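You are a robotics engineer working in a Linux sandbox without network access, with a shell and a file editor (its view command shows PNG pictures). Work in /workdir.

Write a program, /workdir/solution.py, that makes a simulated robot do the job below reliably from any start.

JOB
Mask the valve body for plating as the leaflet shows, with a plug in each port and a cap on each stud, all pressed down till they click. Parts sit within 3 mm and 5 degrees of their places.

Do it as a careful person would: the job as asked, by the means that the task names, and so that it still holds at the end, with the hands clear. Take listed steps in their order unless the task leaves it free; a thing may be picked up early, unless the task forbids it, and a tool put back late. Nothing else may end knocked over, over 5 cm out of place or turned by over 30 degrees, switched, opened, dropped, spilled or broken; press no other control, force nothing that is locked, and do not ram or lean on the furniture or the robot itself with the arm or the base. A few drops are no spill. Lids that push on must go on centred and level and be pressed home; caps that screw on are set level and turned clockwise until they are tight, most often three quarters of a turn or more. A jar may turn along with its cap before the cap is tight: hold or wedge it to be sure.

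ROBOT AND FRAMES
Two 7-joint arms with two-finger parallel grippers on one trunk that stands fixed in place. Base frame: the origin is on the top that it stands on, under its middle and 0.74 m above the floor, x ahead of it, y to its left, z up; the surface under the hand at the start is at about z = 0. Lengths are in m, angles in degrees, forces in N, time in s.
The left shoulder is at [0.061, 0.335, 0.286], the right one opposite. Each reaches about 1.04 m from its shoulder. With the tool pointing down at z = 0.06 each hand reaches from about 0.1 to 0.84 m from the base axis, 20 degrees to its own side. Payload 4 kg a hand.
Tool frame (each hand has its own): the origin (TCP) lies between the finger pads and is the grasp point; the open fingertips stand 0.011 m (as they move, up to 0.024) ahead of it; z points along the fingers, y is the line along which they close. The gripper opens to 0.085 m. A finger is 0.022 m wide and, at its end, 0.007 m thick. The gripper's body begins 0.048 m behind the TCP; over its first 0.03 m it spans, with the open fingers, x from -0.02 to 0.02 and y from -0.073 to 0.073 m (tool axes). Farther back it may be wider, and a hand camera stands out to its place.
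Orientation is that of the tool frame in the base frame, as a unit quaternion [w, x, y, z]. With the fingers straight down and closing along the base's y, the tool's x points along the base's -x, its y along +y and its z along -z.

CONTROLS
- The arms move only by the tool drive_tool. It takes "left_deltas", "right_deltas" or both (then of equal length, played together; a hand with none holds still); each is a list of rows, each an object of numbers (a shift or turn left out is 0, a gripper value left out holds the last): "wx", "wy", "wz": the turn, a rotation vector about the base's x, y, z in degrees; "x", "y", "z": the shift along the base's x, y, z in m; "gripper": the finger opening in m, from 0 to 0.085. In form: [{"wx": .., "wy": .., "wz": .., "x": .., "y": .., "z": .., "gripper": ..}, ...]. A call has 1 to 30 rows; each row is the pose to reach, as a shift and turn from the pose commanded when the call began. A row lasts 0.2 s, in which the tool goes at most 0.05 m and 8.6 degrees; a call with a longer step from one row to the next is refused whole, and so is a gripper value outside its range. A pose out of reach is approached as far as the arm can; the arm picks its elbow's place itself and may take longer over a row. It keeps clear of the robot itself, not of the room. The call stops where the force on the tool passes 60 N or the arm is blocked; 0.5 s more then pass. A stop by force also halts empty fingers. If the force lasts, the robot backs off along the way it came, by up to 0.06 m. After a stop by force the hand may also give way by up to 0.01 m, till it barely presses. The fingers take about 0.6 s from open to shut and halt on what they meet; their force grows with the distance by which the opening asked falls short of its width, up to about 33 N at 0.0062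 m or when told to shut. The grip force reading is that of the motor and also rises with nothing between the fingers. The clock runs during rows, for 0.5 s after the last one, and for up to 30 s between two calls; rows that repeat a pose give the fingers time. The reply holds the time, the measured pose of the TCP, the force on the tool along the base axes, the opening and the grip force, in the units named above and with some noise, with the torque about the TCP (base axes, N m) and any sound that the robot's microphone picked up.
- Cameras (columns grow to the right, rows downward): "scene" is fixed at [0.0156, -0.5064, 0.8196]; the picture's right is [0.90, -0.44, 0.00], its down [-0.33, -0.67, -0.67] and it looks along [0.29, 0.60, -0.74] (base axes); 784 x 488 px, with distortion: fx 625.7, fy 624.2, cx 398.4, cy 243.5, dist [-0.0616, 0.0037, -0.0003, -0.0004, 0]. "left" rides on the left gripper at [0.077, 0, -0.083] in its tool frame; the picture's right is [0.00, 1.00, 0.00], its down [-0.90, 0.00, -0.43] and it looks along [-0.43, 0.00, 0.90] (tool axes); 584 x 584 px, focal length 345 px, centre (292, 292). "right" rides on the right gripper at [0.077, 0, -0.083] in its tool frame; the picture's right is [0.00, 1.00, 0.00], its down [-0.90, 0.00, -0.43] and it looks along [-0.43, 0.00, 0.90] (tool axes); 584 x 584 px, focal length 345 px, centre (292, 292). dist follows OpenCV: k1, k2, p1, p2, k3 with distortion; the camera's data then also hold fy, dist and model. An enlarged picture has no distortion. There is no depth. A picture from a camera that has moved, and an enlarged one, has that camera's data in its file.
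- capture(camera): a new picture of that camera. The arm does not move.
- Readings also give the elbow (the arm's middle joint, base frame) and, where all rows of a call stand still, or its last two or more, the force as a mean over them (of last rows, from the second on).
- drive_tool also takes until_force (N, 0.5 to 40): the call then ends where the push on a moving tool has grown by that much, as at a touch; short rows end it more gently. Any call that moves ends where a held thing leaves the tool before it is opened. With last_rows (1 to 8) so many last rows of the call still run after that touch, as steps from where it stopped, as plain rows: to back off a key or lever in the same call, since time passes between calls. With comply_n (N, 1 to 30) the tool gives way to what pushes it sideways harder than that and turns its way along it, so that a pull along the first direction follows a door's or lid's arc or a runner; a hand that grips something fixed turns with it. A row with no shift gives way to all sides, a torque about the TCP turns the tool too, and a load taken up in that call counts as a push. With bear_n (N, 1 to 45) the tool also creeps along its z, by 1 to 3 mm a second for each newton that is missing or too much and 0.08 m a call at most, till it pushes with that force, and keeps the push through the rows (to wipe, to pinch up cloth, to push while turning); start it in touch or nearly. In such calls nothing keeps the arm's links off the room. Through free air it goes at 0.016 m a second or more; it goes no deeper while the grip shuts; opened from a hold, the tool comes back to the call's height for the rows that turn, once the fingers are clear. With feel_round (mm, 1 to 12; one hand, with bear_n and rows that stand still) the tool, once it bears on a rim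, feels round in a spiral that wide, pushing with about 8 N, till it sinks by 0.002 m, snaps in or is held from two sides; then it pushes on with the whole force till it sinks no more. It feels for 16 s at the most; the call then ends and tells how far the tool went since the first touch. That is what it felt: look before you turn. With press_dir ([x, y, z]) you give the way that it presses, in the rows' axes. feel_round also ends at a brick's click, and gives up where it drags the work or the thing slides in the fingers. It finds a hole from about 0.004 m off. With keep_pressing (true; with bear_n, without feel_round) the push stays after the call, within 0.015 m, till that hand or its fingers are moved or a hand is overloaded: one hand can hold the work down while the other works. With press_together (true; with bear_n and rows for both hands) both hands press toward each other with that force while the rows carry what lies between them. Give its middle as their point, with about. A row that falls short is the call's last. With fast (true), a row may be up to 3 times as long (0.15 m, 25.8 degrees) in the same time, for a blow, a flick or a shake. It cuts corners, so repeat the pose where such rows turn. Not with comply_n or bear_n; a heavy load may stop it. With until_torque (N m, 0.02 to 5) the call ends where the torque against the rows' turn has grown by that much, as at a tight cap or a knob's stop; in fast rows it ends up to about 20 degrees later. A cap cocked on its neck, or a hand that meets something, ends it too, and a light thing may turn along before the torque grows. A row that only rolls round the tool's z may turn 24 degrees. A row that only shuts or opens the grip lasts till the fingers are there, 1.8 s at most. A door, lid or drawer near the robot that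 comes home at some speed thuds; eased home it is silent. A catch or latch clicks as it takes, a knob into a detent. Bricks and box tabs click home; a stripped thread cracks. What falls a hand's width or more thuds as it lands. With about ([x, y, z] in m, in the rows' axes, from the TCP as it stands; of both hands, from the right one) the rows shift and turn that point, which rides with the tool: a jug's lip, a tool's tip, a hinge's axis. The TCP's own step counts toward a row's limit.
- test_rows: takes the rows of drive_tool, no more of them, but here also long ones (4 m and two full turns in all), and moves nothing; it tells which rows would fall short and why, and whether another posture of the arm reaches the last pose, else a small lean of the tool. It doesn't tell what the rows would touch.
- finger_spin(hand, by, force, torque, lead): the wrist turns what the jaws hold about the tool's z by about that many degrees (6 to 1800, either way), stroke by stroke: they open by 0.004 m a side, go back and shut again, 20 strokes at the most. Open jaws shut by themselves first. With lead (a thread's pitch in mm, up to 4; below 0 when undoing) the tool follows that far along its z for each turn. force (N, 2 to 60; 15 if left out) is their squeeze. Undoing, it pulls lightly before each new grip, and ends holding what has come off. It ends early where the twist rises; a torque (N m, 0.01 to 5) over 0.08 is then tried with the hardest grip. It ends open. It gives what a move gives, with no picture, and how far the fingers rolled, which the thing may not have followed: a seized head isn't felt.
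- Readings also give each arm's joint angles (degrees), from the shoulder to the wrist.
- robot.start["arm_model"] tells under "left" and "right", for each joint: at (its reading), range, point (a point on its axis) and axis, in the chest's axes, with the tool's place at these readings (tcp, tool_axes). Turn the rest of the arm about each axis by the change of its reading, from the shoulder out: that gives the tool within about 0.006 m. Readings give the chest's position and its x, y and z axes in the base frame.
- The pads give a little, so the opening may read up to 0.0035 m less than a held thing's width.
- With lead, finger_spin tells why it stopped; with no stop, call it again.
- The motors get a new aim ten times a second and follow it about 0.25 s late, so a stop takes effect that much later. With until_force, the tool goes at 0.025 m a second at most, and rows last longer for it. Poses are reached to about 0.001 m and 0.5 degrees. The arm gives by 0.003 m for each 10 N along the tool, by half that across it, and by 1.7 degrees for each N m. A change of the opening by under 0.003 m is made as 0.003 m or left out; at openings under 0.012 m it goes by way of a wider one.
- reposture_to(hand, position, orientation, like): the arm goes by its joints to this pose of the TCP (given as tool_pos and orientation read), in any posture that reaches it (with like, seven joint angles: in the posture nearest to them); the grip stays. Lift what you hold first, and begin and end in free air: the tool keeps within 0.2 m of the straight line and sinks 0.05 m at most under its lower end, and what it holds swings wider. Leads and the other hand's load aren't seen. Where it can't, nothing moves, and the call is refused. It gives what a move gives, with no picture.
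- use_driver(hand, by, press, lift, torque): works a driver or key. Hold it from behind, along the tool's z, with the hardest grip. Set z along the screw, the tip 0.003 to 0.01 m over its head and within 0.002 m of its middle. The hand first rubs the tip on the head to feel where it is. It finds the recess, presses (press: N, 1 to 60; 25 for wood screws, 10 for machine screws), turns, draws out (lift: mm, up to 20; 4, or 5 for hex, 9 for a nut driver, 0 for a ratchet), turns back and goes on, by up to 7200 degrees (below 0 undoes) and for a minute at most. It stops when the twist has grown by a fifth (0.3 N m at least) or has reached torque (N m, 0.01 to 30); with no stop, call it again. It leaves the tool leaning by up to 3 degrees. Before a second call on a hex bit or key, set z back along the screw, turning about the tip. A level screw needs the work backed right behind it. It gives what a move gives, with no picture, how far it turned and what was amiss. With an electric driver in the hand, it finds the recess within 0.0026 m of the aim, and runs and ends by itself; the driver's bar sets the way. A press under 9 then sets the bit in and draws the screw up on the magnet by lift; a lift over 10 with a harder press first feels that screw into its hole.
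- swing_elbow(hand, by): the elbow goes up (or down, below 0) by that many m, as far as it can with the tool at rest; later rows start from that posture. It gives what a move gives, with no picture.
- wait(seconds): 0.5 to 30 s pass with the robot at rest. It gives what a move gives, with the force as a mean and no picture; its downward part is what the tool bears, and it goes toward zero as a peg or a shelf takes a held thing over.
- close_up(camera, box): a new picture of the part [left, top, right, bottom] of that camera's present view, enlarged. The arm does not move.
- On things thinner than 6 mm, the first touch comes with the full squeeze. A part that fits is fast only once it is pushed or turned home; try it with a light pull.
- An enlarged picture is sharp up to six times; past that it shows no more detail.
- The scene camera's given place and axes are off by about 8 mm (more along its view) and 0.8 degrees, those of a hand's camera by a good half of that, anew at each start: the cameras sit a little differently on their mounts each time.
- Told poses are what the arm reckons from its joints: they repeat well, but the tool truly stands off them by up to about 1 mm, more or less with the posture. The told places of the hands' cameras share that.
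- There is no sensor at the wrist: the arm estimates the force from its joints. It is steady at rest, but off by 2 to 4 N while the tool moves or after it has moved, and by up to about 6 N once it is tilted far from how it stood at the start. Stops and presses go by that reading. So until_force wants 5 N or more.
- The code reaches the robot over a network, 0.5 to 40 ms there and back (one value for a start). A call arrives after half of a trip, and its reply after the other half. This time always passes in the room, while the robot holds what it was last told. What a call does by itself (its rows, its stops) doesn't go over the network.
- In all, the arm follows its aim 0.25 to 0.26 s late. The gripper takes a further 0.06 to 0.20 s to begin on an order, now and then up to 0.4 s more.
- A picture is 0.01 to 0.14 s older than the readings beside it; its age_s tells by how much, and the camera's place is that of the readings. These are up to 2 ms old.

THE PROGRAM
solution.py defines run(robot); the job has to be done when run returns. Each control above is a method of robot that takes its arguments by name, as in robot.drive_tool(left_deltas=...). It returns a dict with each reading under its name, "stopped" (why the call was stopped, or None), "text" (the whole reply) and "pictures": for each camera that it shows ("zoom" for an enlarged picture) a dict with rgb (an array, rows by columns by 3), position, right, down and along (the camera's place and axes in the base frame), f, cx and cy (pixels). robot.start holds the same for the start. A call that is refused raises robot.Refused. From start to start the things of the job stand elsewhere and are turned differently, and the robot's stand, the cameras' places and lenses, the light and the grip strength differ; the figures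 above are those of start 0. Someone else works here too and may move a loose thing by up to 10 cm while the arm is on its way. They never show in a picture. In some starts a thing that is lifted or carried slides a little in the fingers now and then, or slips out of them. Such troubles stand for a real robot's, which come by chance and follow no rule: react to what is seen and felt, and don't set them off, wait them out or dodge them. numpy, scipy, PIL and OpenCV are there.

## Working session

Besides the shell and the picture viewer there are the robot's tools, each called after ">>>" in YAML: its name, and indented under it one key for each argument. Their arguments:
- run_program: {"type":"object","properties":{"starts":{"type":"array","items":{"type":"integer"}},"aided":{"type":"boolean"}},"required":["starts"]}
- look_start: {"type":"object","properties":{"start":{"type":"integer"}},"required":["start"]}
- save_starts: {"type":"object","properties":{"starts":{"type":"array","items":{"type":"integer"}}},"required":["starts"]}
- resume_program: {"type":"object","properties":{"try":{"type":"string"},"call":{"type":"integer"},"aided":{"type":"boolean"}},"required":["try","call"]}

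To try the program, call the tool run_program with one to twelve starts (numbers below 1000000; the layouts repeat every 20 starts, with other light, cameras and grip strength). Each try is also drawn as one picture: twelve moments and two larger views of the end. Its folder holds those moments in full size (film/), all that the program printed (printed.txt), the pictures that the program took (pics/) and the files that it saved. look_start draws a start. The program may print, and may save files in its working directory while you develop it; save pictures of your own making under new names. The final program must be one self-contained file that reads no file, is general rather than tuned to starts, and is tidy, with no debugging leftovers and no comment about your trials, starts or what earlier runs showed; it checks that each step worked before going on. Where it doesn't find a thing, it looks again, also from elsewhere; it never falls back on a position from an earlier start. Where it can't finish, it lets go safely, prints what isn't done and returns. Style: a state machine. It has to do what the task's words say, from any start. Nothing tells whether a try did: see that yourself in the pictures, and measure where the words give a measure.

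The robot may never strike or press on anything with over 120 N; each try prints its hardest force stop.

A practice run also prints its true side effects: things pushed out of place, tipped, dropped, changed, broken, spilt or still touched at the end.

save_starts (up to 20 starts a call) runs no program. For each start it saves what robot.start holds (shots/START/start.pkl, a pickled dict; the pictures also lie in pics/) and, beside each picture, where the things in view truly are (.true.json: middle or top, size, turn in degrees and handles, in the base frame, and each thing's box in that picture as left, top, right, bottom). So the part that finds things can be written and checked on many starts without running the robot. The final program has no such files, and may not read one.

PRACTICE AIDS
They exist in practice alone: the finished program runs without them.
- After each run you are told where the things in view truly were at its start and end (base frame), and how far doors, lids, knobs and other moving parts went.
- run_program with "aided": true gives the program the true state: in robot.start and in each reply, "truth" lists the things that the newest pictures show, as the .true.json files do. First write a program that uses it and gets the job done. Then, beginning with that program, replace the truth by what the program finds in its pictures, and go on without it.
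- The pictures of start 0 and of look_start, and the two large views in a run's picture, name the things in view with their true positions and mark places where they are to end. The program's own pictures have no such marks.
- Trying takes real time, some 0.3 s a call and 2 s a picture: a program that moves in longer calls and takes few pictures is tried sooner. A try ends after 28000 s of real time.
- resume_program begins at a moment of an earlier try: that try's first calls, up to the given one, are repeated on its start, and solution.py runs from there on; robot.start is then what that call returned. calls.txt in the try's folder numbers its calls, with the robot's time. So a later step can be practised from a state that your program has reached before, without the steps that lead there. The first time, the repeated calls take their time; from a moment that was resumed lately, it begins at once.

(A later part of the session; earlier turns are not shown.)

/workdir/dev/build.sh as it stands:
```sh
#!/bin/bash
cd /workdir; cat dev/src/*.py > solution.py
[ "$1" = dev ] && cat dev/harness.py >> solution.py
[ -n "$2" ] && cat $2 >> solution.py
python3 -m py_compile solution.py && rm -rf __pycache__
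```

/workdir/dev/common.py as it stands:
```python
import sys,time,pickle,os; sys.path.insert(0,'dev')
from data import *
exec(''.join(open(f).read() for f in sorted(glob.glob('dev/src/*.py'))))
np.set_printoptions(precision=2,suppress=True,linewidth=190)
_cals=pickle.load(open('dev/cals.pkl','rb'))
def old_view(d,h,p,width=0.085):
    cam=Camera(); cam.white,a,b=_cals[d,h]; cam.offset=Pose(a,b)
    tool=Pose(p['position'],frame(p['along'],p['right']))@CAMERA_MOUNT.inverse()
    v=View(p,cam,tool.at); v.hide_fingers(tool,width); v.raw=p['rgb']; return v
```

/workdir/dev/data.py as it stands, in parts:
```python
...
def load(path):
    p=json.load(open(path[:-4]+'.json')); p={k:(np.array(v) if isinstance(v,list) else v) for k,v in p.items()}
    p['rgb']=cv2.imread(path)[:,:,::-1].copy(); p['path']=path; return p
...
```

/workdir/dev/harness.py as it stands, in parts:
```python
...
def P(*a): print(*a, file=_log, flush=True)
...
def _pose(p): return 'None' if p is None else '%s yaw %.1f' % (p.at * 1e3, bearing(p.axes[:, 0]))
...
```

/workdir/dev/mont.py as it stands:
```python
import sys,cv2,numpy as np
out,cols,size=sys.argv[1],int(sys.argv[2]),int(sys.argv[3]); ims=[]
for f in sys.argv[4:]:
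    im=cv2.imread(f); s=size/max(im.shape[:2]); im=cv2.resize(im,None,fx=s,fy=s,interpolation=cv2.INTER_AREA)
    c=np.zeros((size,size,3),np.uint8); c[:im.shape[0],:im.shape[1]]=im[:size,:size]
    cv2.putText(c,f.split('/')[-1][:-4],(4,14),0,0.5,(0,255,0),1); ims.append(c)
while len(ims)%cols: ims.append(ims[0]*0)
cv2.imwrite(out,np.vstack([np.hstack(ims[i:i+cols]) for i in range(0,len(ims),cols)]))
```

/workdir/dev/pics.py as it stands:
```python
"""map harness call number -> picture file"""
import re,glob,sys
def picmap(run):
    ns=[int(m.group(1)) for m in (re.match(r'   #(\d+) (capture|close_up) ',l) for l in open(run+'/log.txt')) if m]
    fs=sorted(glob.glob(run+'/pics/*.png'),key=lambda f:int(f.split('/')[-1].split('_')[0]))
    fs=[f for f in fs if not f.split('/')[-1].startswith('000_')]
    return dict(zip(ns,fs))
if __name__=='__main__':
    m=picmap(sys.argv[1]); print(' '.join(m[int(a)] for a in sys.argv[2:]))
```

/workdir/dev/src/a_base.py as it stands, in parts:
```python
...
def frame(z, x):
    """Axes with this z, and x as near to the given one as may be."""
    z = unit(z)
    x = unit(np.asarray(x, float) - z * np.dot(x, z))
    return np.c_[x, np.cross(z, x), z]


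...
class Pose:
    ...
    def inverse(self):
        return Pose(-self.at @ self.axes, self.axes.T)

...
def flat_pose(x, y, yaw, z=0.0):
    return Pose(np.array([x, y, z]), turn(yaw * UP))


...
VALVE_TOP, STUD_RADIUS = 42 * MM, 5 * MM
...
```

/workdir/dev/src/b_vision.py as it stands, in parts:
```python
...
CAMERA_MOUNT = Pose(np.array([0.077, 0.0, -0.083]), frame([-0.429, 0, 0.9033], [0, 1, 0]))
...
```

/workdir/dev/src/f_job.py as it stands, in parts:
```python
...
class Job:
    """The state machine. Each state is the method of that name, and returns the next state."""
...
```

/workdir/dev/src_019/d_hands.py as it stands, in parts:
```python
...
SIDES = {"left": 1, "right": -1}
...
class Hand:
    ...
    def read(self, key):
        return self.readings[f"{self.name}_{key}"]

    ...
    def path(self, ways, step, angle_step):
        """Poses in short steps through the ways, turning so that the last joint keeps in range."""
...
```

```bash
cd /workdir; cat > /tmp/t_pos.py <<'E'
exec(open('dev/replay.py').read())
np.set_printoptions(precision=2)
res=[]
for run in sorted(glob.glob('runs/01[679]_*')+glob.glob('runs/022_*')):
    if not os.path.exists(run+'/calls.pkl'): continue
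    start,calls=pickle.load(open(run+'/calls.pkl','rb')); r=dict(start); last=None; ds=[]
    for n,(name,k,rep) in enumerate(calls,1):
        if not isinstance(rep,dict): continue
        if name in('drive_tool','reposture_to'): r.update(rep); last=name
        if name in('capture','close_up'):
            h=k['camera']; p=list(rep['pictures'].values())[0]
            tool=Pose(np.array(p['position']),frame(p['along'],p['right']))@CAMERA_MOUNT.inverse()
            d=tool.axes.T@(tool.at-r[h+'_tool_pos'])*1e3
            w,x,y,z=r[h+'_orientation']; A=Rotation.from_quat([x,y,z,w]).as_matrix()
            ang=np.linalg.norm(Rotation.from_matrix(A.T@tool.axes).as_rotvec(degrees=True))
            ds.append((run,n,h,last,d,ang))
    for h in SIDES:
        m=np.median([x[4] for x in ds if x[2]==h],axis=0)
        res+=[(np.linalg.norm(x[4]-m),x[5],x[0],x[1],x[3],m) for x in ds if x[2]==h]
print(list(rep.keys()), [ (n,list(c[2].keys())) for n,c in enumerate(calls) if c[0]=='capture'][0])
print(len(res),np.percentile([x[0] for x in res],[50,90,99,99.9,100]),np.percentile([x[1] for x in res],[50,90,99,99.9,100]))
for x in sorted(res,key=lambda x:-x[0])[:12]: print(x)
E
python3 /tmp/t_pos.py
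```

```text
['stopped', 'text', 't', 'left_tool_pos', 'left_orientation', 'left_force', 'left_torque', 'left_gripper_width', 'left_grasp_force', 'left_joint angles', 'left_elbow', 'right_tool_pos', 'right_orientation', 'right_force', 'right_torque', 'right_gripper_width', 'right_grasp_force', 'right_joint angles', 'right_elbow', "left joints allow a turn about the tool's z of", 'chest position', 'chest axes', 'pictures'] (10, ['stopped', 'text', 'taken', 'pictures'])
4218 [0.82 1.56 2.44 3.01 3.16] [0.14 0.22 0.29 0.49 0.63]
(np.float64(3.1600874261223453), np.float64(0.1525714760290041), 'runs/022_start157', 488, 'drive_tool', array([-0.71,  0.23,  0.95]))
(np.float64(3.1477499567668143), np.float64(0.1437590904618863), 'runs/022_start157', 284, 'drive_tool', array([-0.71,  0.23,  0.95]))
(np.float64(3.1113996539508966), np.float64(0.11309101133303445), 'runs/022_start157', 443, 'drive_tool', array([-0.71,  0.23,  0.95]))
(np.float64(3.09233609391038), np.float64(0.18517852305971377), 'runs/022_start157', 198, 'drive_tool', array([-0.71,  0.23,  0.95]))
(np.float64(3.0202640527005897), np.float64(0.20827990840453808), 'runs/022_start157', 330, 'drive_tool', array([-0.71,  0.23,  0.95]))
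(np.float64(2.959728414458025), np.float64(0.11708699218162198), 'runs/017_start65', 118, 'drive_tool', array([-0.6 ,  0.08,  1.13]))
(np.float64(2.9538764497443486), np.float64(0.11648714466633389), 'runs/022_start157', 435, 'drive_tool', array([-0.71,  0.23,  0.95]))
(np.float64(2.9498973450057178), np.float64(0.15652960604747798), 'runs/022_start157', 337, 'drive_tool', array([-0.71,  0.23,  0.95]))
(np.float64(2.9461831401305596), np.float64(0.1269866949760019), 'runs/022_start157', 142, 'drive_tool', array([-0.71,  0.23,  0.95]))
(np.float64(2.942134334419734), np.float64(0.08997065166852139), 'runs/022_start157', 495, 'drive_tool', array([-0.71,  0.23,  0.95]))
(np.float64(2.9081280171217063), np.float64(0.07588354115383307), 'runs/022_start157', 207, 'drive_tool', array([-0.71,  0.23,  0.95]))
(np.float64(2.8644059560370168), np.float64(0.07220667206411403), 'runs/017_start65', 212, 'drive_tool', array([-0.6 ,  0.08,  1.13]))
```

```bash
cd /workdir; cat > dev/inject_false_valve.py <<'E'

# ================= fault injection (development only) =================
_todo = {'unreachable': 2, 'far': 5}
_plan = Job.plan
def _plan2(job):
    v = job.room.valve
    if _todo.get('unreachable') == job.site:
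        del _todo['unreachable']; job.room.valve = flat_pose(0.03, 0.02, 90, VALVE_TOP); P('** INJECT unreachable valve')
    return _plan(job)
Job.plan = _plan2
_align = Job.align
def _align2(job):
    v = job.room.valve
    if _todo.get('far') == job.site:
        del _todo['far']; job.room.valve = Pose(np.array([0.28, v.at[1] - 0.28 * np.sign(v.at[1]), v.at[2]]), v.axes); P('** INJECT far valve', _pose(job.room.valve))
    return _align(job)
Job.align = _align2
E
dev/build.sh dev dev/inject_false_valve.py
```

```text
(no output)
```

>>> run_program:
  starts: [17,2,5,13]
  aided: true

```text
start 17: the program ran to its end; ended at 962 s after 471 calls; force stops 0; side effects: none; picture: runs/023_start17/film.png
truly, at the start (base frame, m): valve body middle [0.229, -0.295, 0.032], turned -180.0 degrees; large masking plug middle [0.227, 0.273, 0.01], turned -124.0 degrees; large masking plug middle [0.125, 0.004, 0.01], turned -122.0 degrees; small masking plug middle [0.18, 0.078, 0.008], turned -40.0 degrees; small masking plug middle [0.209, 0.014, 0.008], turned -4.0 degrees; masking cap middle [0.276, 0.039, 0.009], turned -31.0 degrees; masking cap middle [0.342, -0.212, 0.009], turned 165.0 degrees; masking cap middle [0.2, -0.024, 0.009], turned 24.0 degrees; masking leaflet middle [0.518, 0.056, 0.133], turned -100.0 degrees; red plug middle [0.32, -0.403, 0.007], turned 90.0 degrees; orange plug middle [0.24, -0.433, 0.007], turned 90.0 degrees; cap board middle [0.23, -0.17, 0.012], turned -90.0 degrees
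truly, at the end (base frame, m): valve body middle [0.229, -0.295, 0.032], turned -180.0 degrees; large masking plug middle [0.247, -0.274, 0.049], turned 155.0 degrees; large masking plug middle [0.211, -0.316, 0.049], turned -63.0 degrees; small masking plug middle [0.283, -0.316, 0.049], turned 76.0 degrees; small masking plug middle [0.339, -0.368, 0.008], turned -21.0 degrees; masking cap middle [0.276, 0.039, 0.009], turned -31.0 degrees; masking cap middle [0.342, -0.212, 0.009], turned 165.0 degrees; masking cap middle [0.2, -0.024, 0.009], turned 24.0 degrees; cap board middle [0.23, -0.17, 0.012], turned -90.0 degrees; contact rod middle [0.317, 0.524, 0.074], turned -90.0 degrees; barrel gear wheel middle [0.24, 0.69, 0.065], turned -90.0 degrees; spacer middle [0.193, 0.524, 0.026], turned -90.0 degrees; red plug middle [0.322, -0.405, 0.007], turned 89.0 degrees; black plug middle [0.16, -0.383, 0.007], turned 90.0 degrees; contact disc middle [0.255, 0.524, 0.022], turned -90.0 degrees; orange plug middle [0.24, -0.433, 0.007], turned 90.0 degrees
PLAN: no hand reaches the small plug's site
HAND_OVER: the right hand was stopped: stopped (right hand): the held thing left the tool; the commanded pose is now the measured one
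PICK: something is in the left hand's way
Not done: small plug, cap, cap, cap.

start 2: the program ran to its end; ended at 912 s after 487 calls; force stops 0; side effects: none; picture: runs/023_start2/film.png
truly, at the start (base frame, m): valve body middle [0.237, -0.123, 0.032], turned -52.0 degrees; large masking plug middle [0.053, -0.142, 0.01], turned -145.0 degrees; large masking plug middle [0.068, 0.135, 0.01], turned -170.0 degrees; small masking plug middle [0.244, 0.114, 0.009], turned -61.0 degrees; small masking plug middle [0.313, 0.154, 0.009], turned -122.0 degrees; masking cap middle [0.347, -0.277, 0.009], turned 22.0 degrees; masking cap middle [0.126, -0.124, 0.009], turned -75.0 degrees; masking cap middle [0.264, -0.327, 0.009], turned -107.0 degrees; masking leaflet middle [0.514, -0.09, 0.133], turned -99.0 degrees; thumb nut middle [0.317, 0.256, 0.026], turned -90.0 degrees; rod cap middle [0.317, 0.312, 0.028], turned -90.0 degrees; plug holder middle [0.245, 0.05, 0.011], turned -90.0 degrees; cap board middle [0.23, -0.27, 0.012], turned -90.0 degrees; contact disc middle [0.255, 0.312, 0.022], turned -90.0 degrees; bearing bush middle [0.317, 0.368, 0.017], turned -90.0 degrees; contact rod middle [0.317, 0.424, 0.074], turned -90.0 degrees
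truly, at the end (base frame, m): valve body middle [0.237, -0.123, 0.032], turned -52.0 degrees; large masking plug middle [0.265, -0.125, 0.049], turned 74.0 degrees; large masking plug middle [0.209, -0.122, 0.049], turned 96.0 degrees; small masking plug middle [0.231, -0.15, 0.049], turned 179.0 degrees; small masking plug middle [0.221, -0.067, 0.049], turned -3.0 degrees; masking cap middle [0.286, -0.153, 0.056], turned 108.0 degrees; masking cap middle [0.187, -0.093, 0.056], turned 65.0 degrees; masking cap middle [0.253, -0.179, 0.056], turned -171.0 degrees; cap board middle [0.23, -0.27, 0.012], turned -90.0 degrees; barrel gear wheel middle [0.24, 0.59, 0.065], turned -90.0 degrees; masking leaflet middle [0.514, -0.09, 0.133], turned -99.0 degrees; plug holder middle [0.245, 0.05, 0.011], turned -90.0 degrees; contact rod middle [0.317, 0.424, 0.074], turned -90.0 degrees; contact disc middle [0.255, 0.424, 0.022], turned -90.0 degrees; spacer middle [0.193, 0.368, 0.026], turned -90.0 degrees; contact disc middle [0.255, 0.368, 0.022], turned -90.0 degrees
PLAN: no hand reaches the small plug's site
PICK: the small plug isn't where it was
The valve body is masked.

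start 5: the program ran to its end; ended at 776 s after 441 calls; force stops 0; side effects: none; picture: runs/023_start5/film.png
truly, at the start (base frame, m): valve body middle [0.26, 0.04, 0.032], turned -90.0 degrees; large masking plug middle [0.346, -0.009, 0.01], turned -146.0 degrees; large masking plug middle [0.138, -0.032, 0.01], turned -51.0 degrees; small masking plug middle [0.397, -0.089, 0.008], turned 122.0 degrees; small masking plug middle [0.347, 0.058, 0.008], turned -124.0 degrees; masking cap middle [0.184, 0.094, 0.009], turned -101.0 degrees; masking cap middle [0.184, -0.173, 0.009], turned 70.0 degrees; masking cap middle [0.363, -0.211, 0.009], turned -180.0 degrees; red plug middle [0.37, -0.353, 0.007], turned 90.0 degrees; masking leaflet middle [0.569, 0.062, 0.133], turned -81.0 degrees; orange plug middle [0.29, -0.383, 0.007], turned 90.0 degrees; plug holder middle [0.295, 0.2, 0.011], turned -90.0 degrees; cap board middle [0.28, -0.12, 0.012], turned -90.0 degrees; black plug middle [0.21, -0.333, 0.007], turned 90.0 degrees; thumb nut middle [0.367, 0.406, 0.026], turned -90.0 degrees; thumb nut middle [0.305, 0.406, 0.026], turned -90.0 degrees
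truly, at the end (base frame, m): valve body middle [0.26, 0.04, 0.032], turned -90.0 degrees; large masking plug middle [0.281, 0.022, 0.049], turned -119.0 degrees; large masking plug middle [0.239, 0.058, 0.049], turned -102.0 degrees; small masking plug middle [0.239, 0.022, 0.049], turned -30.0 degrees; small masking plug middle [0.281, 0.094, 0.049], turned 144.0 degrees; masking cap middle [0.239, 0.094, 0.056], turned 32.0 degrees; masking cap middle [0.281, -0.014, 0.056], turned -167.0 degrees; masking cap middle [0.239, -0.014, 0.056], turned -11.0 degrees; cap board middle [0.28, -0.12, 0.012], turned -90.0 degrees; plug holder middle [0.295, 0.2, 0.011], turned -90.0 degrees; masking leaflet middle [0.569, 0.062, 0.133], turned -81.0 degrees; black plug middle [0.21, -0.333, 0.007], turned 90.0 degrees; orange plug middle [0.29, -0.383, 0.007], turned 90.0 degrees
PLAN: no hand reaches the small plug's site
The valve body is masked.

start 13: the program ran to its end; ended at 863 s after 482 calls; force stops 0; side effects: none; picture: runs/023_start13/film.png
truly, at the start (base frame, m): valve body middle [0.159, -0.003, 0.032], turned 151.0 degrees; large masking plug middle [0.286, 0.057, 0.01], turned -59.0 degrees; large masking plug middle [0.349, -0.036, 0.01], turned 126.0 degrees; small masking plug middle [0.136, 0.252, 0.009], turned -179.0 degrees; small masking plug middle [0.245, 0.246, 0.009], turned -92.0 degrees; masking cap middle [0.132, -0.153, 0.009], turned 132.0 degrees; masking cap middle [0.303, -0.043, 0.009], turned -46.0 degrees; masking cap middle [0.352, -0.18, 0.009], turned 61.0 degrees; masking leaflet middle [0.51, -0.065, 0.133], turned -83.0 degrees; thumb nut middle [0.317, 0.356, 0.026], turned -90.0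 degrees; rod cap middle [0.317, 0.412, 0.028], turned -90.0 degrees; contact rod middle [0.317, 0.524, 0.074], turned -90.0 degrees; bearing bush middle [0.317, 0.468, 0.017], turned -90.0 degrees; thumb nut middle [0.255, 0.356, 0.026], turned -90.0 degrees; cap board middle [0.23, -0.17, 0.012], turned -90.0 degrees; contact disc middle [0.255, 0.412, 0.022], turned -90.0 degrees
truly, at the end (base frame, m): valve body middle [0.159, -0.003, 0.032], turned 151.0 degrees; large masking plug middle [0.133, -0.013, 0.049], turned 98.0 degrees; large masking plug middle [0.185, 0.007, 0.049], turned 106.0 degrees; small masking plug middle [0.197, -0.047, 0.049], turned 71.0 degrees; small masking plug middle [0.154, 0.024, 0.049], turned -147.0 degrees; masking cap middle [0.102, 0.005, 0.056], turned 92.0 degrees; masking cap middle [0.217, -0.011, 0.056], turned -83.0 degrees; masking cap middle [0.122, 0.041, 0.056], turned -36.0 degrees; plug holder middle [0.245, 0.15, 0.011], turned -90.0 degrees; cap board middle [0.23, -0.17, 0.012], turned -90.0 degrees; orange plug middle [0.24, -0.433, 0.007], turned 90.0 degrees; thumb nut middle [0.193, 0.356, 0.026], turned -90.0 degrees; red plug middle [0.32, -0.403, 0.007], turned 90.0 degrees; masking leaflet middle [0.51, -0.065, 0.133], turned -83.0 degrees
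PLAN: no hand reaches the small plug's site
PICK: the right hand didn't get hold of the cap
The valve body is masked.
```

```bash
cd /workdir; grep -n "INJECT" runs/023_*/log.txt; grep -n -E "^==|^!!|best_grasp|find_part|spots|REFUSED|TEST" runs/023_start17/log.txt | sed -n '/hand_over Setback/,$p' | cut -c1-250 | head -90
```

```text
runs/023_start13/log.txt:258:** INJECT unreachable valve
runs/023_start13/log.txt:630:** INJECT far valve [280.   276.55  42.  ] yaw 151.0
runs/023_start17/log.txt:279:** INJECT unreachable valve
runs/023_start2/log.txt:263:** INJECT unreachable valve
runs/023_start2/log.txt:656:** INJECT far valve [280.   156.79  42.  ] yaw -52.2
runs/023_start5/log.txt:253:** INJECT unreachable valve
runs/023_start5/log.txt:606:** INJECT far valve [ 280.   -239.33   42.  ] yaw -89.7
377:!! SETBACK hand_over Setback the right hand was stopped: stopped (right hand): the held thing left the tool; the commanded pose is now the measured one
378:== RECOVER site 2 right call 219 real 647
380:== CHOOSE site 2 right call 221 real 650
381:== SURVEY site 2 right call 221 real 650
405:   spots [('large plug', [0.322, -0.413]), ('small plug', [0.34, -0.37]), ('small plug', [0.183, 0.073]), ('cap', [0.343, -0.212]), ('cap', [0.277, 0.036]), ('cap', [0.203, -0.026])]
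406:== CHOOSE site 2 left call 241 real 715
407:== INSPECT site 2 left call 241 real 715
424:   find_part small plug m0.98 mid [ 338.89 -367.27    8.5 ] axis [-0.53 -0.84 -0.12] low 0.0 (0.6s)
425:== PLAN site 2 right call 250 real 743
426:   best_grasp None (1.3s)
427:== CHOOSE site 2 right call 250 real 745
428:== INSPECT site 2 right call 250 real 745
442:   find_part small plug m0.98 mid [178.57  77.94   8.91] axis [ 0.94  0.29 -0.16] low 0.0 (0.6s)
443:== PLAN site 2 right call 256 real 756
444:   best_grasp right cost 2.3 w18 open30 lean 12 mid [-8.99  0.   18.28] axis [-1.    0.   -0.05] (0.7s)
445:== PICK site 2 right call 256 real 757
457:== HAND_OVER site 2 right call 267 real 782
482:== ALIGN site 2 left call 288 real 847
492:== PRESS site 2 left call 293 real 867
498:== CHECK site 2 left call 299 real 887
504:== CHOOSE site 3 left call 300 real 888
505:== INSPECT site 3 left call 300 real 888
522:   find_part small plug m0.97 mid [ 338.92 -367.22    8.47] axis [-0.53 -0.84 -0.13] low 0.0 (0.6s)
523:== PLAN site 3 right call 309 real 919
524:   best_grasp None (1.0s)
525:   best_grasp left cost 22.6 w42 open54 lean 12 mid [-7.   -0.   20.18] axis [ 0.28 -0.96  0.07] (0.5s)
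526:== PICK site 3 right call 309 real 920
538:!! SETBACK pick Setback something is in the left hand's way
539:== RECOVER site 3 left call 320 real 955
541:== CHOOSE site 3 left call 322 real 958
542:== SURVEY site 3 left call 322 real 958
567:   spots [('cap', [0.34, -0.209]), ('cap', [0.276, 0.041]), ('cap', [0.199, -0.023]), ('large plug', [0.323, -0.413]), ('small plug', [0.339, -0.369])]
568:== CHOOSE site 3 right call 341 real 1014
569:== INSPECT site 3 right call 341 real 1014
583:   find_part small plug m0.98 mid [ 338.96 -367.54    8.51] axis [-0.52 -0.84 -0.12] low 0.0 (0.6s)
584:== PLAN site 3 right call 347 real 1037
585:   best_grasp None (1.1s)
586:== CHOOSE site 3 right call 347 real 1038
587:== INSPECT site 3 right call 347 real 1038
600:   find_part small plug m0.98 mid [ 339.06 -367.47    8.5 ] axis [-0.52 -0.84 -0.12] low 0.0 (0.6s)
601:== PLAN site 3 right call 352 real 1054
602:   best_grasp None (1.1s)
603:   best_grasp None (1.2s)
604:== CHOOSE site 3 right call 352 real 1056
605:== SURVEY site 3 right call 352 real 1056
634:   spots [('large plug', [0.323, -0.414]), ('small plug', [0.34, -0.37]), ('cap', [0.343, -0.212]), ('cap', [0.277, 0.037]), ('cap', [0.202, -0.026])]
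635:== CHOOSE site 3 left call 377 real 1125
636:== INSPECT site 3 left call 377 real 1125
653:   find_part small plug m0.98 mid [ 339.06 -367.12    8.44] axis [-0.52 -0.84 -0.13] low 0.0 (0.6s)
654:== PLAN site 3 right call 386 real 1146
655:   best_grasp None (1.0s)
656:== CHOOSE site 3 right call 386 real 1147
657:== INSPECT site 3 right call 386 real 1147
670:   find_part small plug m0.97 mid [ 338.99 -367.71    8.51] axis [-0.52 -0.85 -0.12] low 0.0 (0.6s)
671:== PLAN site 3 right call 391 real 1157
672:   best_grasp None (1.1s)
673:   best_grasp None (1.2s)
674:== CHOOSE site 3 right call 391 real 1159
675:== SURVEY site 3 right call 391 real 1159
704:   spots [('large plug', [0.323, -0.412]), ('small plug', [0.34, -0.37]), ('cap', [0.343, -0.212]), ('cap', [0.277, 0.036]), ('cap', [0.203, -0.026])]
705:== CHOOSE site 3 left call 416 real 1212
706:== INSPECT site 3 left call 416 real 1212
723:   find_part small plug m0.98 mid [ 339.2  -367.37    8.47] axis [-0.52 -0.84 -0.13] low 0.0 (0.6s)
724:== PLAN site 3 right call 425 real 1234
725:   best_grasp None (1.1s)
726:== CHOOSE site 3 right call 425 real 1235
727:== INSPECT site 3 right call 425 real 1235
740:   find_part small plug m0.98 mid [ 338.99 -367.67    8.49] axis [-0.52 -0.84 -0.12] low 0.0 (0.6s)
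741:== PLAN site 3 right call 430 real 1245
742:   best_grasp None (1.1s)
743:   best_grasp None (1.2s)
744:== CHOOSE site 3 right call 430 real 1247
745:== SURVEY site 3 right call 430 real 1247
774:   spots [('large plug', [0.323, -0.413]), ('small plug', [0.34, -0.37]), ('cap', [0.343, -0.213]), ('cap', [0.277, 0.037]), ('cap', [0.203, -0.026])]
775:== CHOOSE site 3 left call 455 real 1297
776:== INSPECT site 3 left call 455 real 1297
793:   find_part small plug m0.98 mid [ 338.89 -367.18    8.46] axis [-0.52 -0.84 -0.14] low 0.0 (0.5s)
794:== PLAN site 3 right call 464 real 1318
795:   best_grasp None (1.0s)
796:== CHOOSE site 3 right call 464 real 1319
797:== INSPECT site 3 right call 464 real 1319
810:   find_part small plug m0.98 mid [ 339.11 -367.58    8.47] axis [-0.52 -0.84 -0.13] low 0.0 (0.6s)
811:== PLAN site 3 right call 469 real 1329
812:   best_grasp None (1.0s)
813:   best_grasp None (1.1s)
814:== CHOOSE site 3 right call 469 real 1332
815:== SURVEY site 3 right call 469 real 1332
816:   spots [('large plug', [0.323, -0.413]), ('small plug', [0.339, -0.368]), ('cap', [0.343, -0.213]), ('cap', [0.277, 0.037]), ('cap', [0.203, -0.026])]
817:== FINISH site 3 right call 469 real 1332
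```

View /workdir/runs/023_start17/film.png

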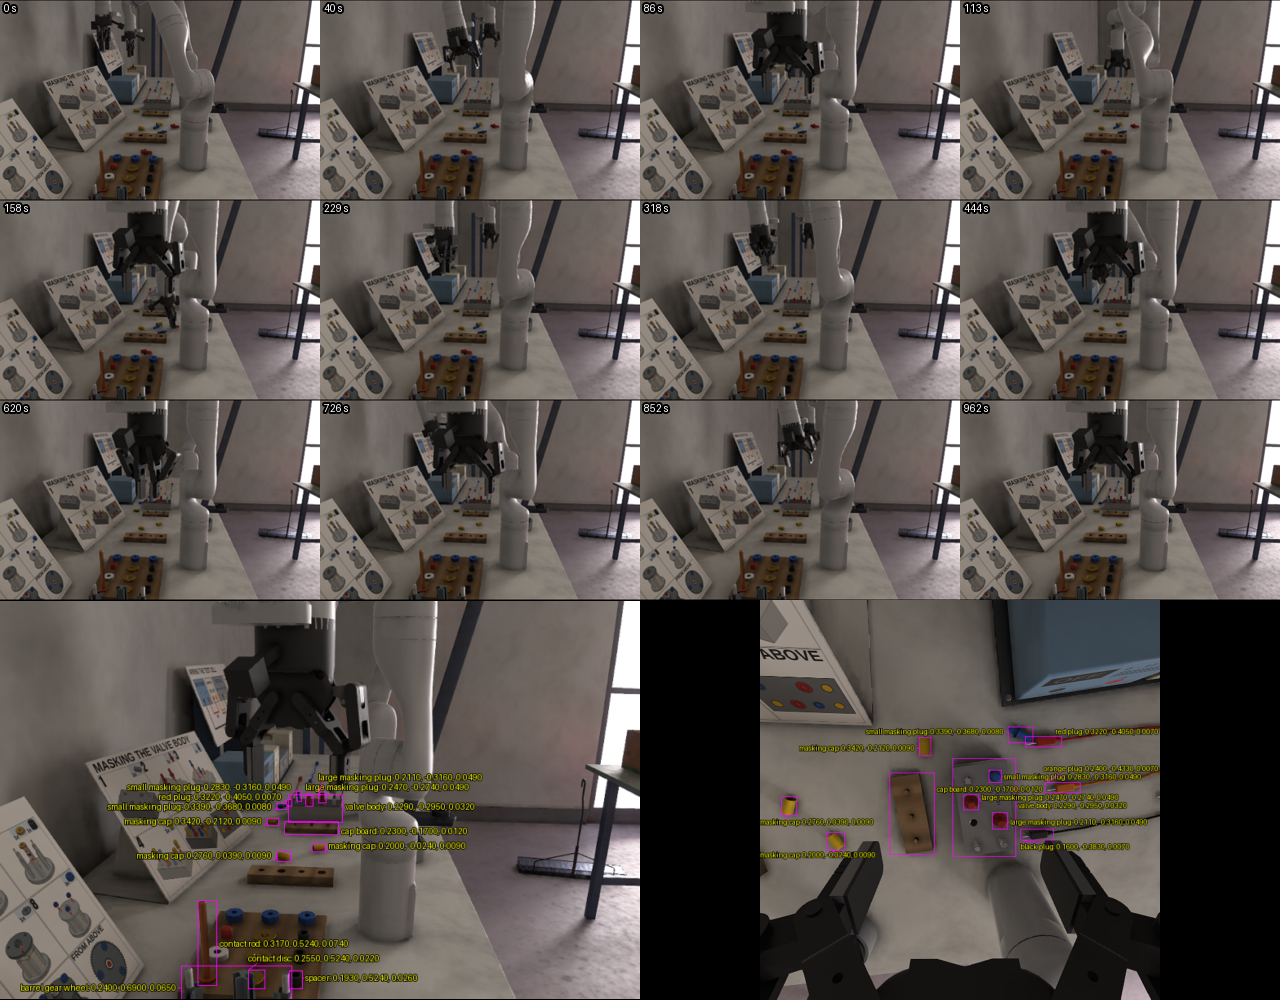

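```bash
cd /workdir; sed -n '345,380p;526,540p' runs/023_start17/log.txt | cut -c1-260; P=$(python3 dev/pics.py runs/023_start17 $(sed -n '569,583p' runs/023_start17/log.txt | grep -E "capture|close_up" | sed 's/ *#\([0-9]*\).*/\1/') $(sed -n '526,538p' runs/023_start17/log.txt | grep -E "capture|close_up" | sed 's/ *#\([0-9]*\).*/\1/')); echo $P; python3 dev/mont.py /tmp/m.png 4 480 $P
```

```text
   #201 drive r t414 [284.7 -44.   28. ] F [0.1, 1.9, -0.8] w31.6    q 
   #203 drive r t416 [285.1 -44.1 210.8] F [-0.2, 1.9, -0.4] w31.6    q 
== CHOOSE site 2 right call 203 real 612
== INSPECT site 2 right call 203 real 612
   #204 repos r t419 [248.9 -90.8 303.3] F [-2.8, -0.1, 1.7] w31.6    q [ 49  -8  -1 115   0  60   1]
   #205 capture right
   search_valve None (0.5s)
   #206 close_up right
   #207 repos r t421 [248.8   9.6 303.5] F [-1.1, 0.7, 0.9] w31.6    q [ 54   4  -9 104   3  60 -12]
   #208 close_up right
   fit_part small plug m0.98 mid [284.31 -45.17   6.56] axis [ 0.1  -0.99 -0.13] low -1.9 d [ 0.21  0.24 -1.96] (0.0s)
   fit_part small plug m0.45 mid [284.45 -45.62   6.2 ] axis [-0.06  0.99 -0.13] low -2.3 d [ 0.36 -0.21 -2.38] (0.1s)
   fit_part small plug m0.98 mid [284.31 -45.15   6.65] axis [ 0.1  -0.99 -0.14] low -1.8 d [  0.22   0.26 -13.91] (0.1s)
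   fit_part small plug m0.46 mid [284.42 -45.54   6.32] axis [-0.06  0.96 -0.26] low -4.3 d [  0.32  -0.13 -14.24] (0.1s)
   fit_part small plug m0.97 mid [284.42 -45.16   6.54] axis [ 0.1  -0.99 -0.13] low -1.9 d [ 0.11  0.01 -0.02] (0.0s)
   fit_part small plug m1.00 mid [284.21 -45.18   6.55] axis [ 0.1  -0.99 -0.14] low -1.9 d [-0.1  -0.01 -0.01] (0.0s)
   find_part small plug m0.98 mid [284.31 -45.17   8.45] axis [ 0.1  -0.99 -0.13] low 0.0 (0.6s)
== PLAN site 2 right call 208 real 620
   best_grasp right cost 0.6 w18 open30 lean 0 mid [-8.95  0.   18.46] axis [-0.99  0.    0.13] (0.3s)
== PICK site 2 right call 208 real 620
   #209 repos r t425 [283.6 -36.3 207.2] F [-2.6, 2.5, -0.4] w31.6    q [ 52  14   0 109   0  55  43]
   #211 drive r t427 [283.2 -36.9 104.4] F [-0.5, 0.6, -0.4] w31.6    q 
   #212 close_up right
   fit_part small plug m1.00 mid [285.83 -44.93   8.46] axis [ 0.1  -0.99 -0.13] low 0.0 d [1.52 0.23 0.01] (0.0s)
   #213 drive r t430 [285.1 -35.4  57.3] F [0.1, -0.3, 0.1] w31.6 {'until_force': 10}   q 
   #214 drive r t432 [284.6 -36.5  26.8] F [-0.4, 0.1, 0.1] w31.6 {'until_force': 10}   q 
   #215 drive r t433 [284.6 -36.4  26.9] F [-0.1, 0.4, 0.3] w16.7    q 
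   #216 drive r t435 [285.1 -35.7  57. ] F [0.7, 0.8, -0.4] w16.7 {'until_force': 15}   q 
   #217 drive r t437 [284.8 -36.1 206.9] F [0.7, -0.1, -2.0] w16.7    q 
== HAND_OVER site 2 right call 217 real 637
   #218 repos r t440 [296.1 -75.6 206.1] F [-1.4, 0.6, 1.0] w16.7    q [ 21   8   3 130 -49  45  17]
   #219 repos r t444 [ 303.1 -112.6  202.3] F [-4.3, -0.5, 1.7] w0.0  stopped (right hand): the held thing left the tool; the commanded pose is n ['heard: thud', 'stopped (right hand): the held thing left the tool; the commanded pose is now the measured one'] 
!! SETBACK hand_over Setback the right hand was stopped: stopped (right hand): the held thing left the tool; the commanded pose is now the measured one
== RECOVER site 2 right call 219 real 647
   #221 drive r t445 [ 312.2 -174.5  233.4] F [-3.0, -0.1, 1.1] w0.0    q 
== CHOOSE site 2 right call 221 real 650
== PICK site 3 right call 309 real 920
   #310 repos r t625 [ 229.9 -445.4  321.2] F [-0.4, 1.1, -0.2] w32.1    q [-37 -18   1 118  -2  74   1]
   #311 repos r t627 [ 179.5 -630.   339.4] F [-2.6, 0.9, -0.8] w32.1    q [-61   1   7  98   0  79   0]
   #312 repos l t630 [207.7 384.5 305.6] F [-0.2, 0.6, 1.7] w20.8    q [-23 -23   0 123  -1  76  22]
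   #313 repos l t634 [236.6 138.2 271.3] F [0.1, 1.6, 0.3] w20.8    q [ 47  -7  -2 120   3  61  12]
   #314 repos l t637 [ 263.9 -107.4  236.5] F [0.9, -1.6, 0.8] w20.8    q [68 23  0 91  8 60 57]
   #315 repos l t641 [ 292.6 -353.1  202.5] F [0.2, 0.3, 0.6] w20.8    q [ 75  62  -2  22  12  89 121]
   #317 drive l t642 [ 312.8 -359.1  103.7] F [0.1, 0.4, 0.2] w53.7    q 
   #318 close_up left
   fit_part small plug m1.00 mid [ 338.88 -368.75    8.5 ] axis [-0.53 -0.84 -0.13] low 0.0 d [-0.04 -1.53  0.02] (0.0s)
   #319 drive l t645 [ 322.6 -363.8   56. ] F [-1.1, 0.5, 0.5] w53.7 {'until_force': 10}   q 
   #320 drive l t647 [ 327.7 -368.2   33.3] F [-2.5, 1.3, 7.8] w54.3 {'until_force': 10}   q 
!! SETBACK pick Setback something is in the left hand's way
== RECOVER site 3 left call 320 real 955
   #322 drive l t649 [ 314.3 -360.4  204.3] F [-0.1, 0.7, 0.4] w53.7    q 
runs/023_start17/pics/392_right.png runs/023_start17/pics/393_zoom.png runs/023_start17/pics/395_zoom.png runs/023_start17/pics/364_zoom.png
```

View /tmp/m.png

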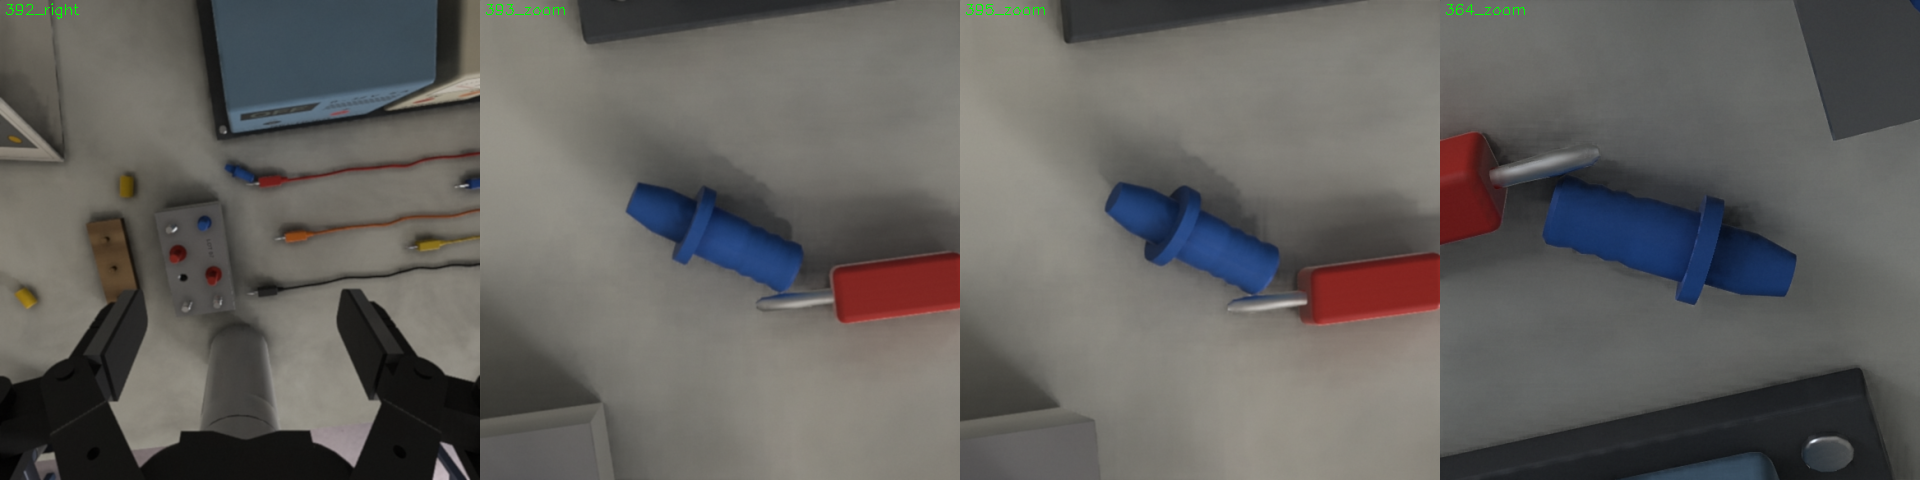

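```bash
cd /workdir; ls dev; grep -h "heard: thud" runs/01[1679]_*/log.txt runs/02[23]_*/log.txt | wc -l; python3 - <<'E'
import glob,re,numpy as np
def nums(l): return [float(x) for x in re.findall(r'-?\d+\.\d*',l)]
for f in sorted(glob.glob('runs/01[1679]_*/log.txt')+glob.glob('runs/02[23]_*/log.txt')):
    L=open(f).read().split('\n')
    for i,l in enumerate(L):
        if 'held thing left' in l and l.startswith('   #'):
            at=nums(l)[:3]; before=[x for x in L[:i] if x.startswith('   spots')]
            after=[x for x in L[i:] if x.startswith('   spots')]
            if not after: continue
            b=[p for x in before for p in eval(x[9:])]; a=eval(after[0][9:])
            new=[p for p in a if all(p[0]!=q[0] or np.hypot(*np.subtract(p[1],q[1]))>0.02 for q in b)]
            print(f[5:-8],np.round(at),[(k[:5],p,int(np.hypot(p[0]*1e3-at[0],p[1]*1e3-at[1]))) for k,p in new])
E
```

```text
a.png
b.png
ba0.py
build.sh
cal0.npy
cals.pkl
capset.py
col.py
common.py
data.py
ed.py
ev.sh
exp1.py
exp2.py
final_020.py
force_slant.py
geo0.py
harness.py
ik.py
inject.py
inject_false_valve.py
lib0.py
mont.py
more_log.py
motion0.py
pics.py
replay.py
sheet.py
sheet0.png
sheet1.png
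sheet2.png
sheet3.png
sheet4.png
solution_011_dev.py
src
src_011
src_014
src_016
src_017
src_019
src_old
t_bore.py
t_c6.py
t_cal.py
t_cal2.py
t_cap.py
t_cap2.py
t_fillet.py
t_fillet2.py
t_find.py
t_find2.py
t_grip.py
t_hand.py
t_ho.py
t_hue.py
t_leaf.py
t_leaf2.py
t_map.py
t_odd.py
t_parts.py
t_plan.py
t_rect.py
t_rest.py
t_rig.py
t_rig2.py
t_seat.py
t_seat_rand.py
t_valve_scores.py
views.py
14
011_start29 [308. -94. 202.] [('large', [0.32, -0.368], 273), ('small', [0.283, -0.092], 25)]
016_start52 [323. -78. 151.] [('small', [0.326, -0.031], 46)]
016_start55 [ 318. -127.  206.] [('small', [0.382, -0.418], 297)]
016_start56 [324.   2. 269.] [('cap', [0.186, 0.011], 137)]
016_start56 [197.  18. 257.] [('cap', [0.186, 0.011], 13)]
016_start56 [211.  21. 205.] [('cap', [0.213, -0.033], 54)]
017_start63 [315. -87. 200.] [('large', [0.303, -0.088], 12)]
019_start67 [161. -90. 206.] [('small', [0.187, -0.108], 31)]
019_start71 [264.  -9. 208.] [('cap', [0.385, 0.054], 136), ('cap', [0.225, 0.038], 61)]
019_start78 [222.  15. 204.] [('small', [0.249, -0.13], 147)]
019_start78 [271. -37. 210.] [('cap', [0.276, -0.028], 10)]
019_start97 [ 295. -150.  214.] [('cap', [0.223, -0.106], 84), ('cap', [0.351, -0.289], 150)]
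022_start157 [ 246. -210.  211.] [('large', [0.246, -0.298], 88), ('large', [0.269, -0.291], 84)]
022_start157 [ 354. -209.  205.] [('cap', [0.309, -0.012], 202)]
022_start197 [234.  39. 283.] [('small', [0.184, 0.234], 200)]
023_start17 [ 303. -113.  202.] [('small', [0.34, -0.37], 260)]
```

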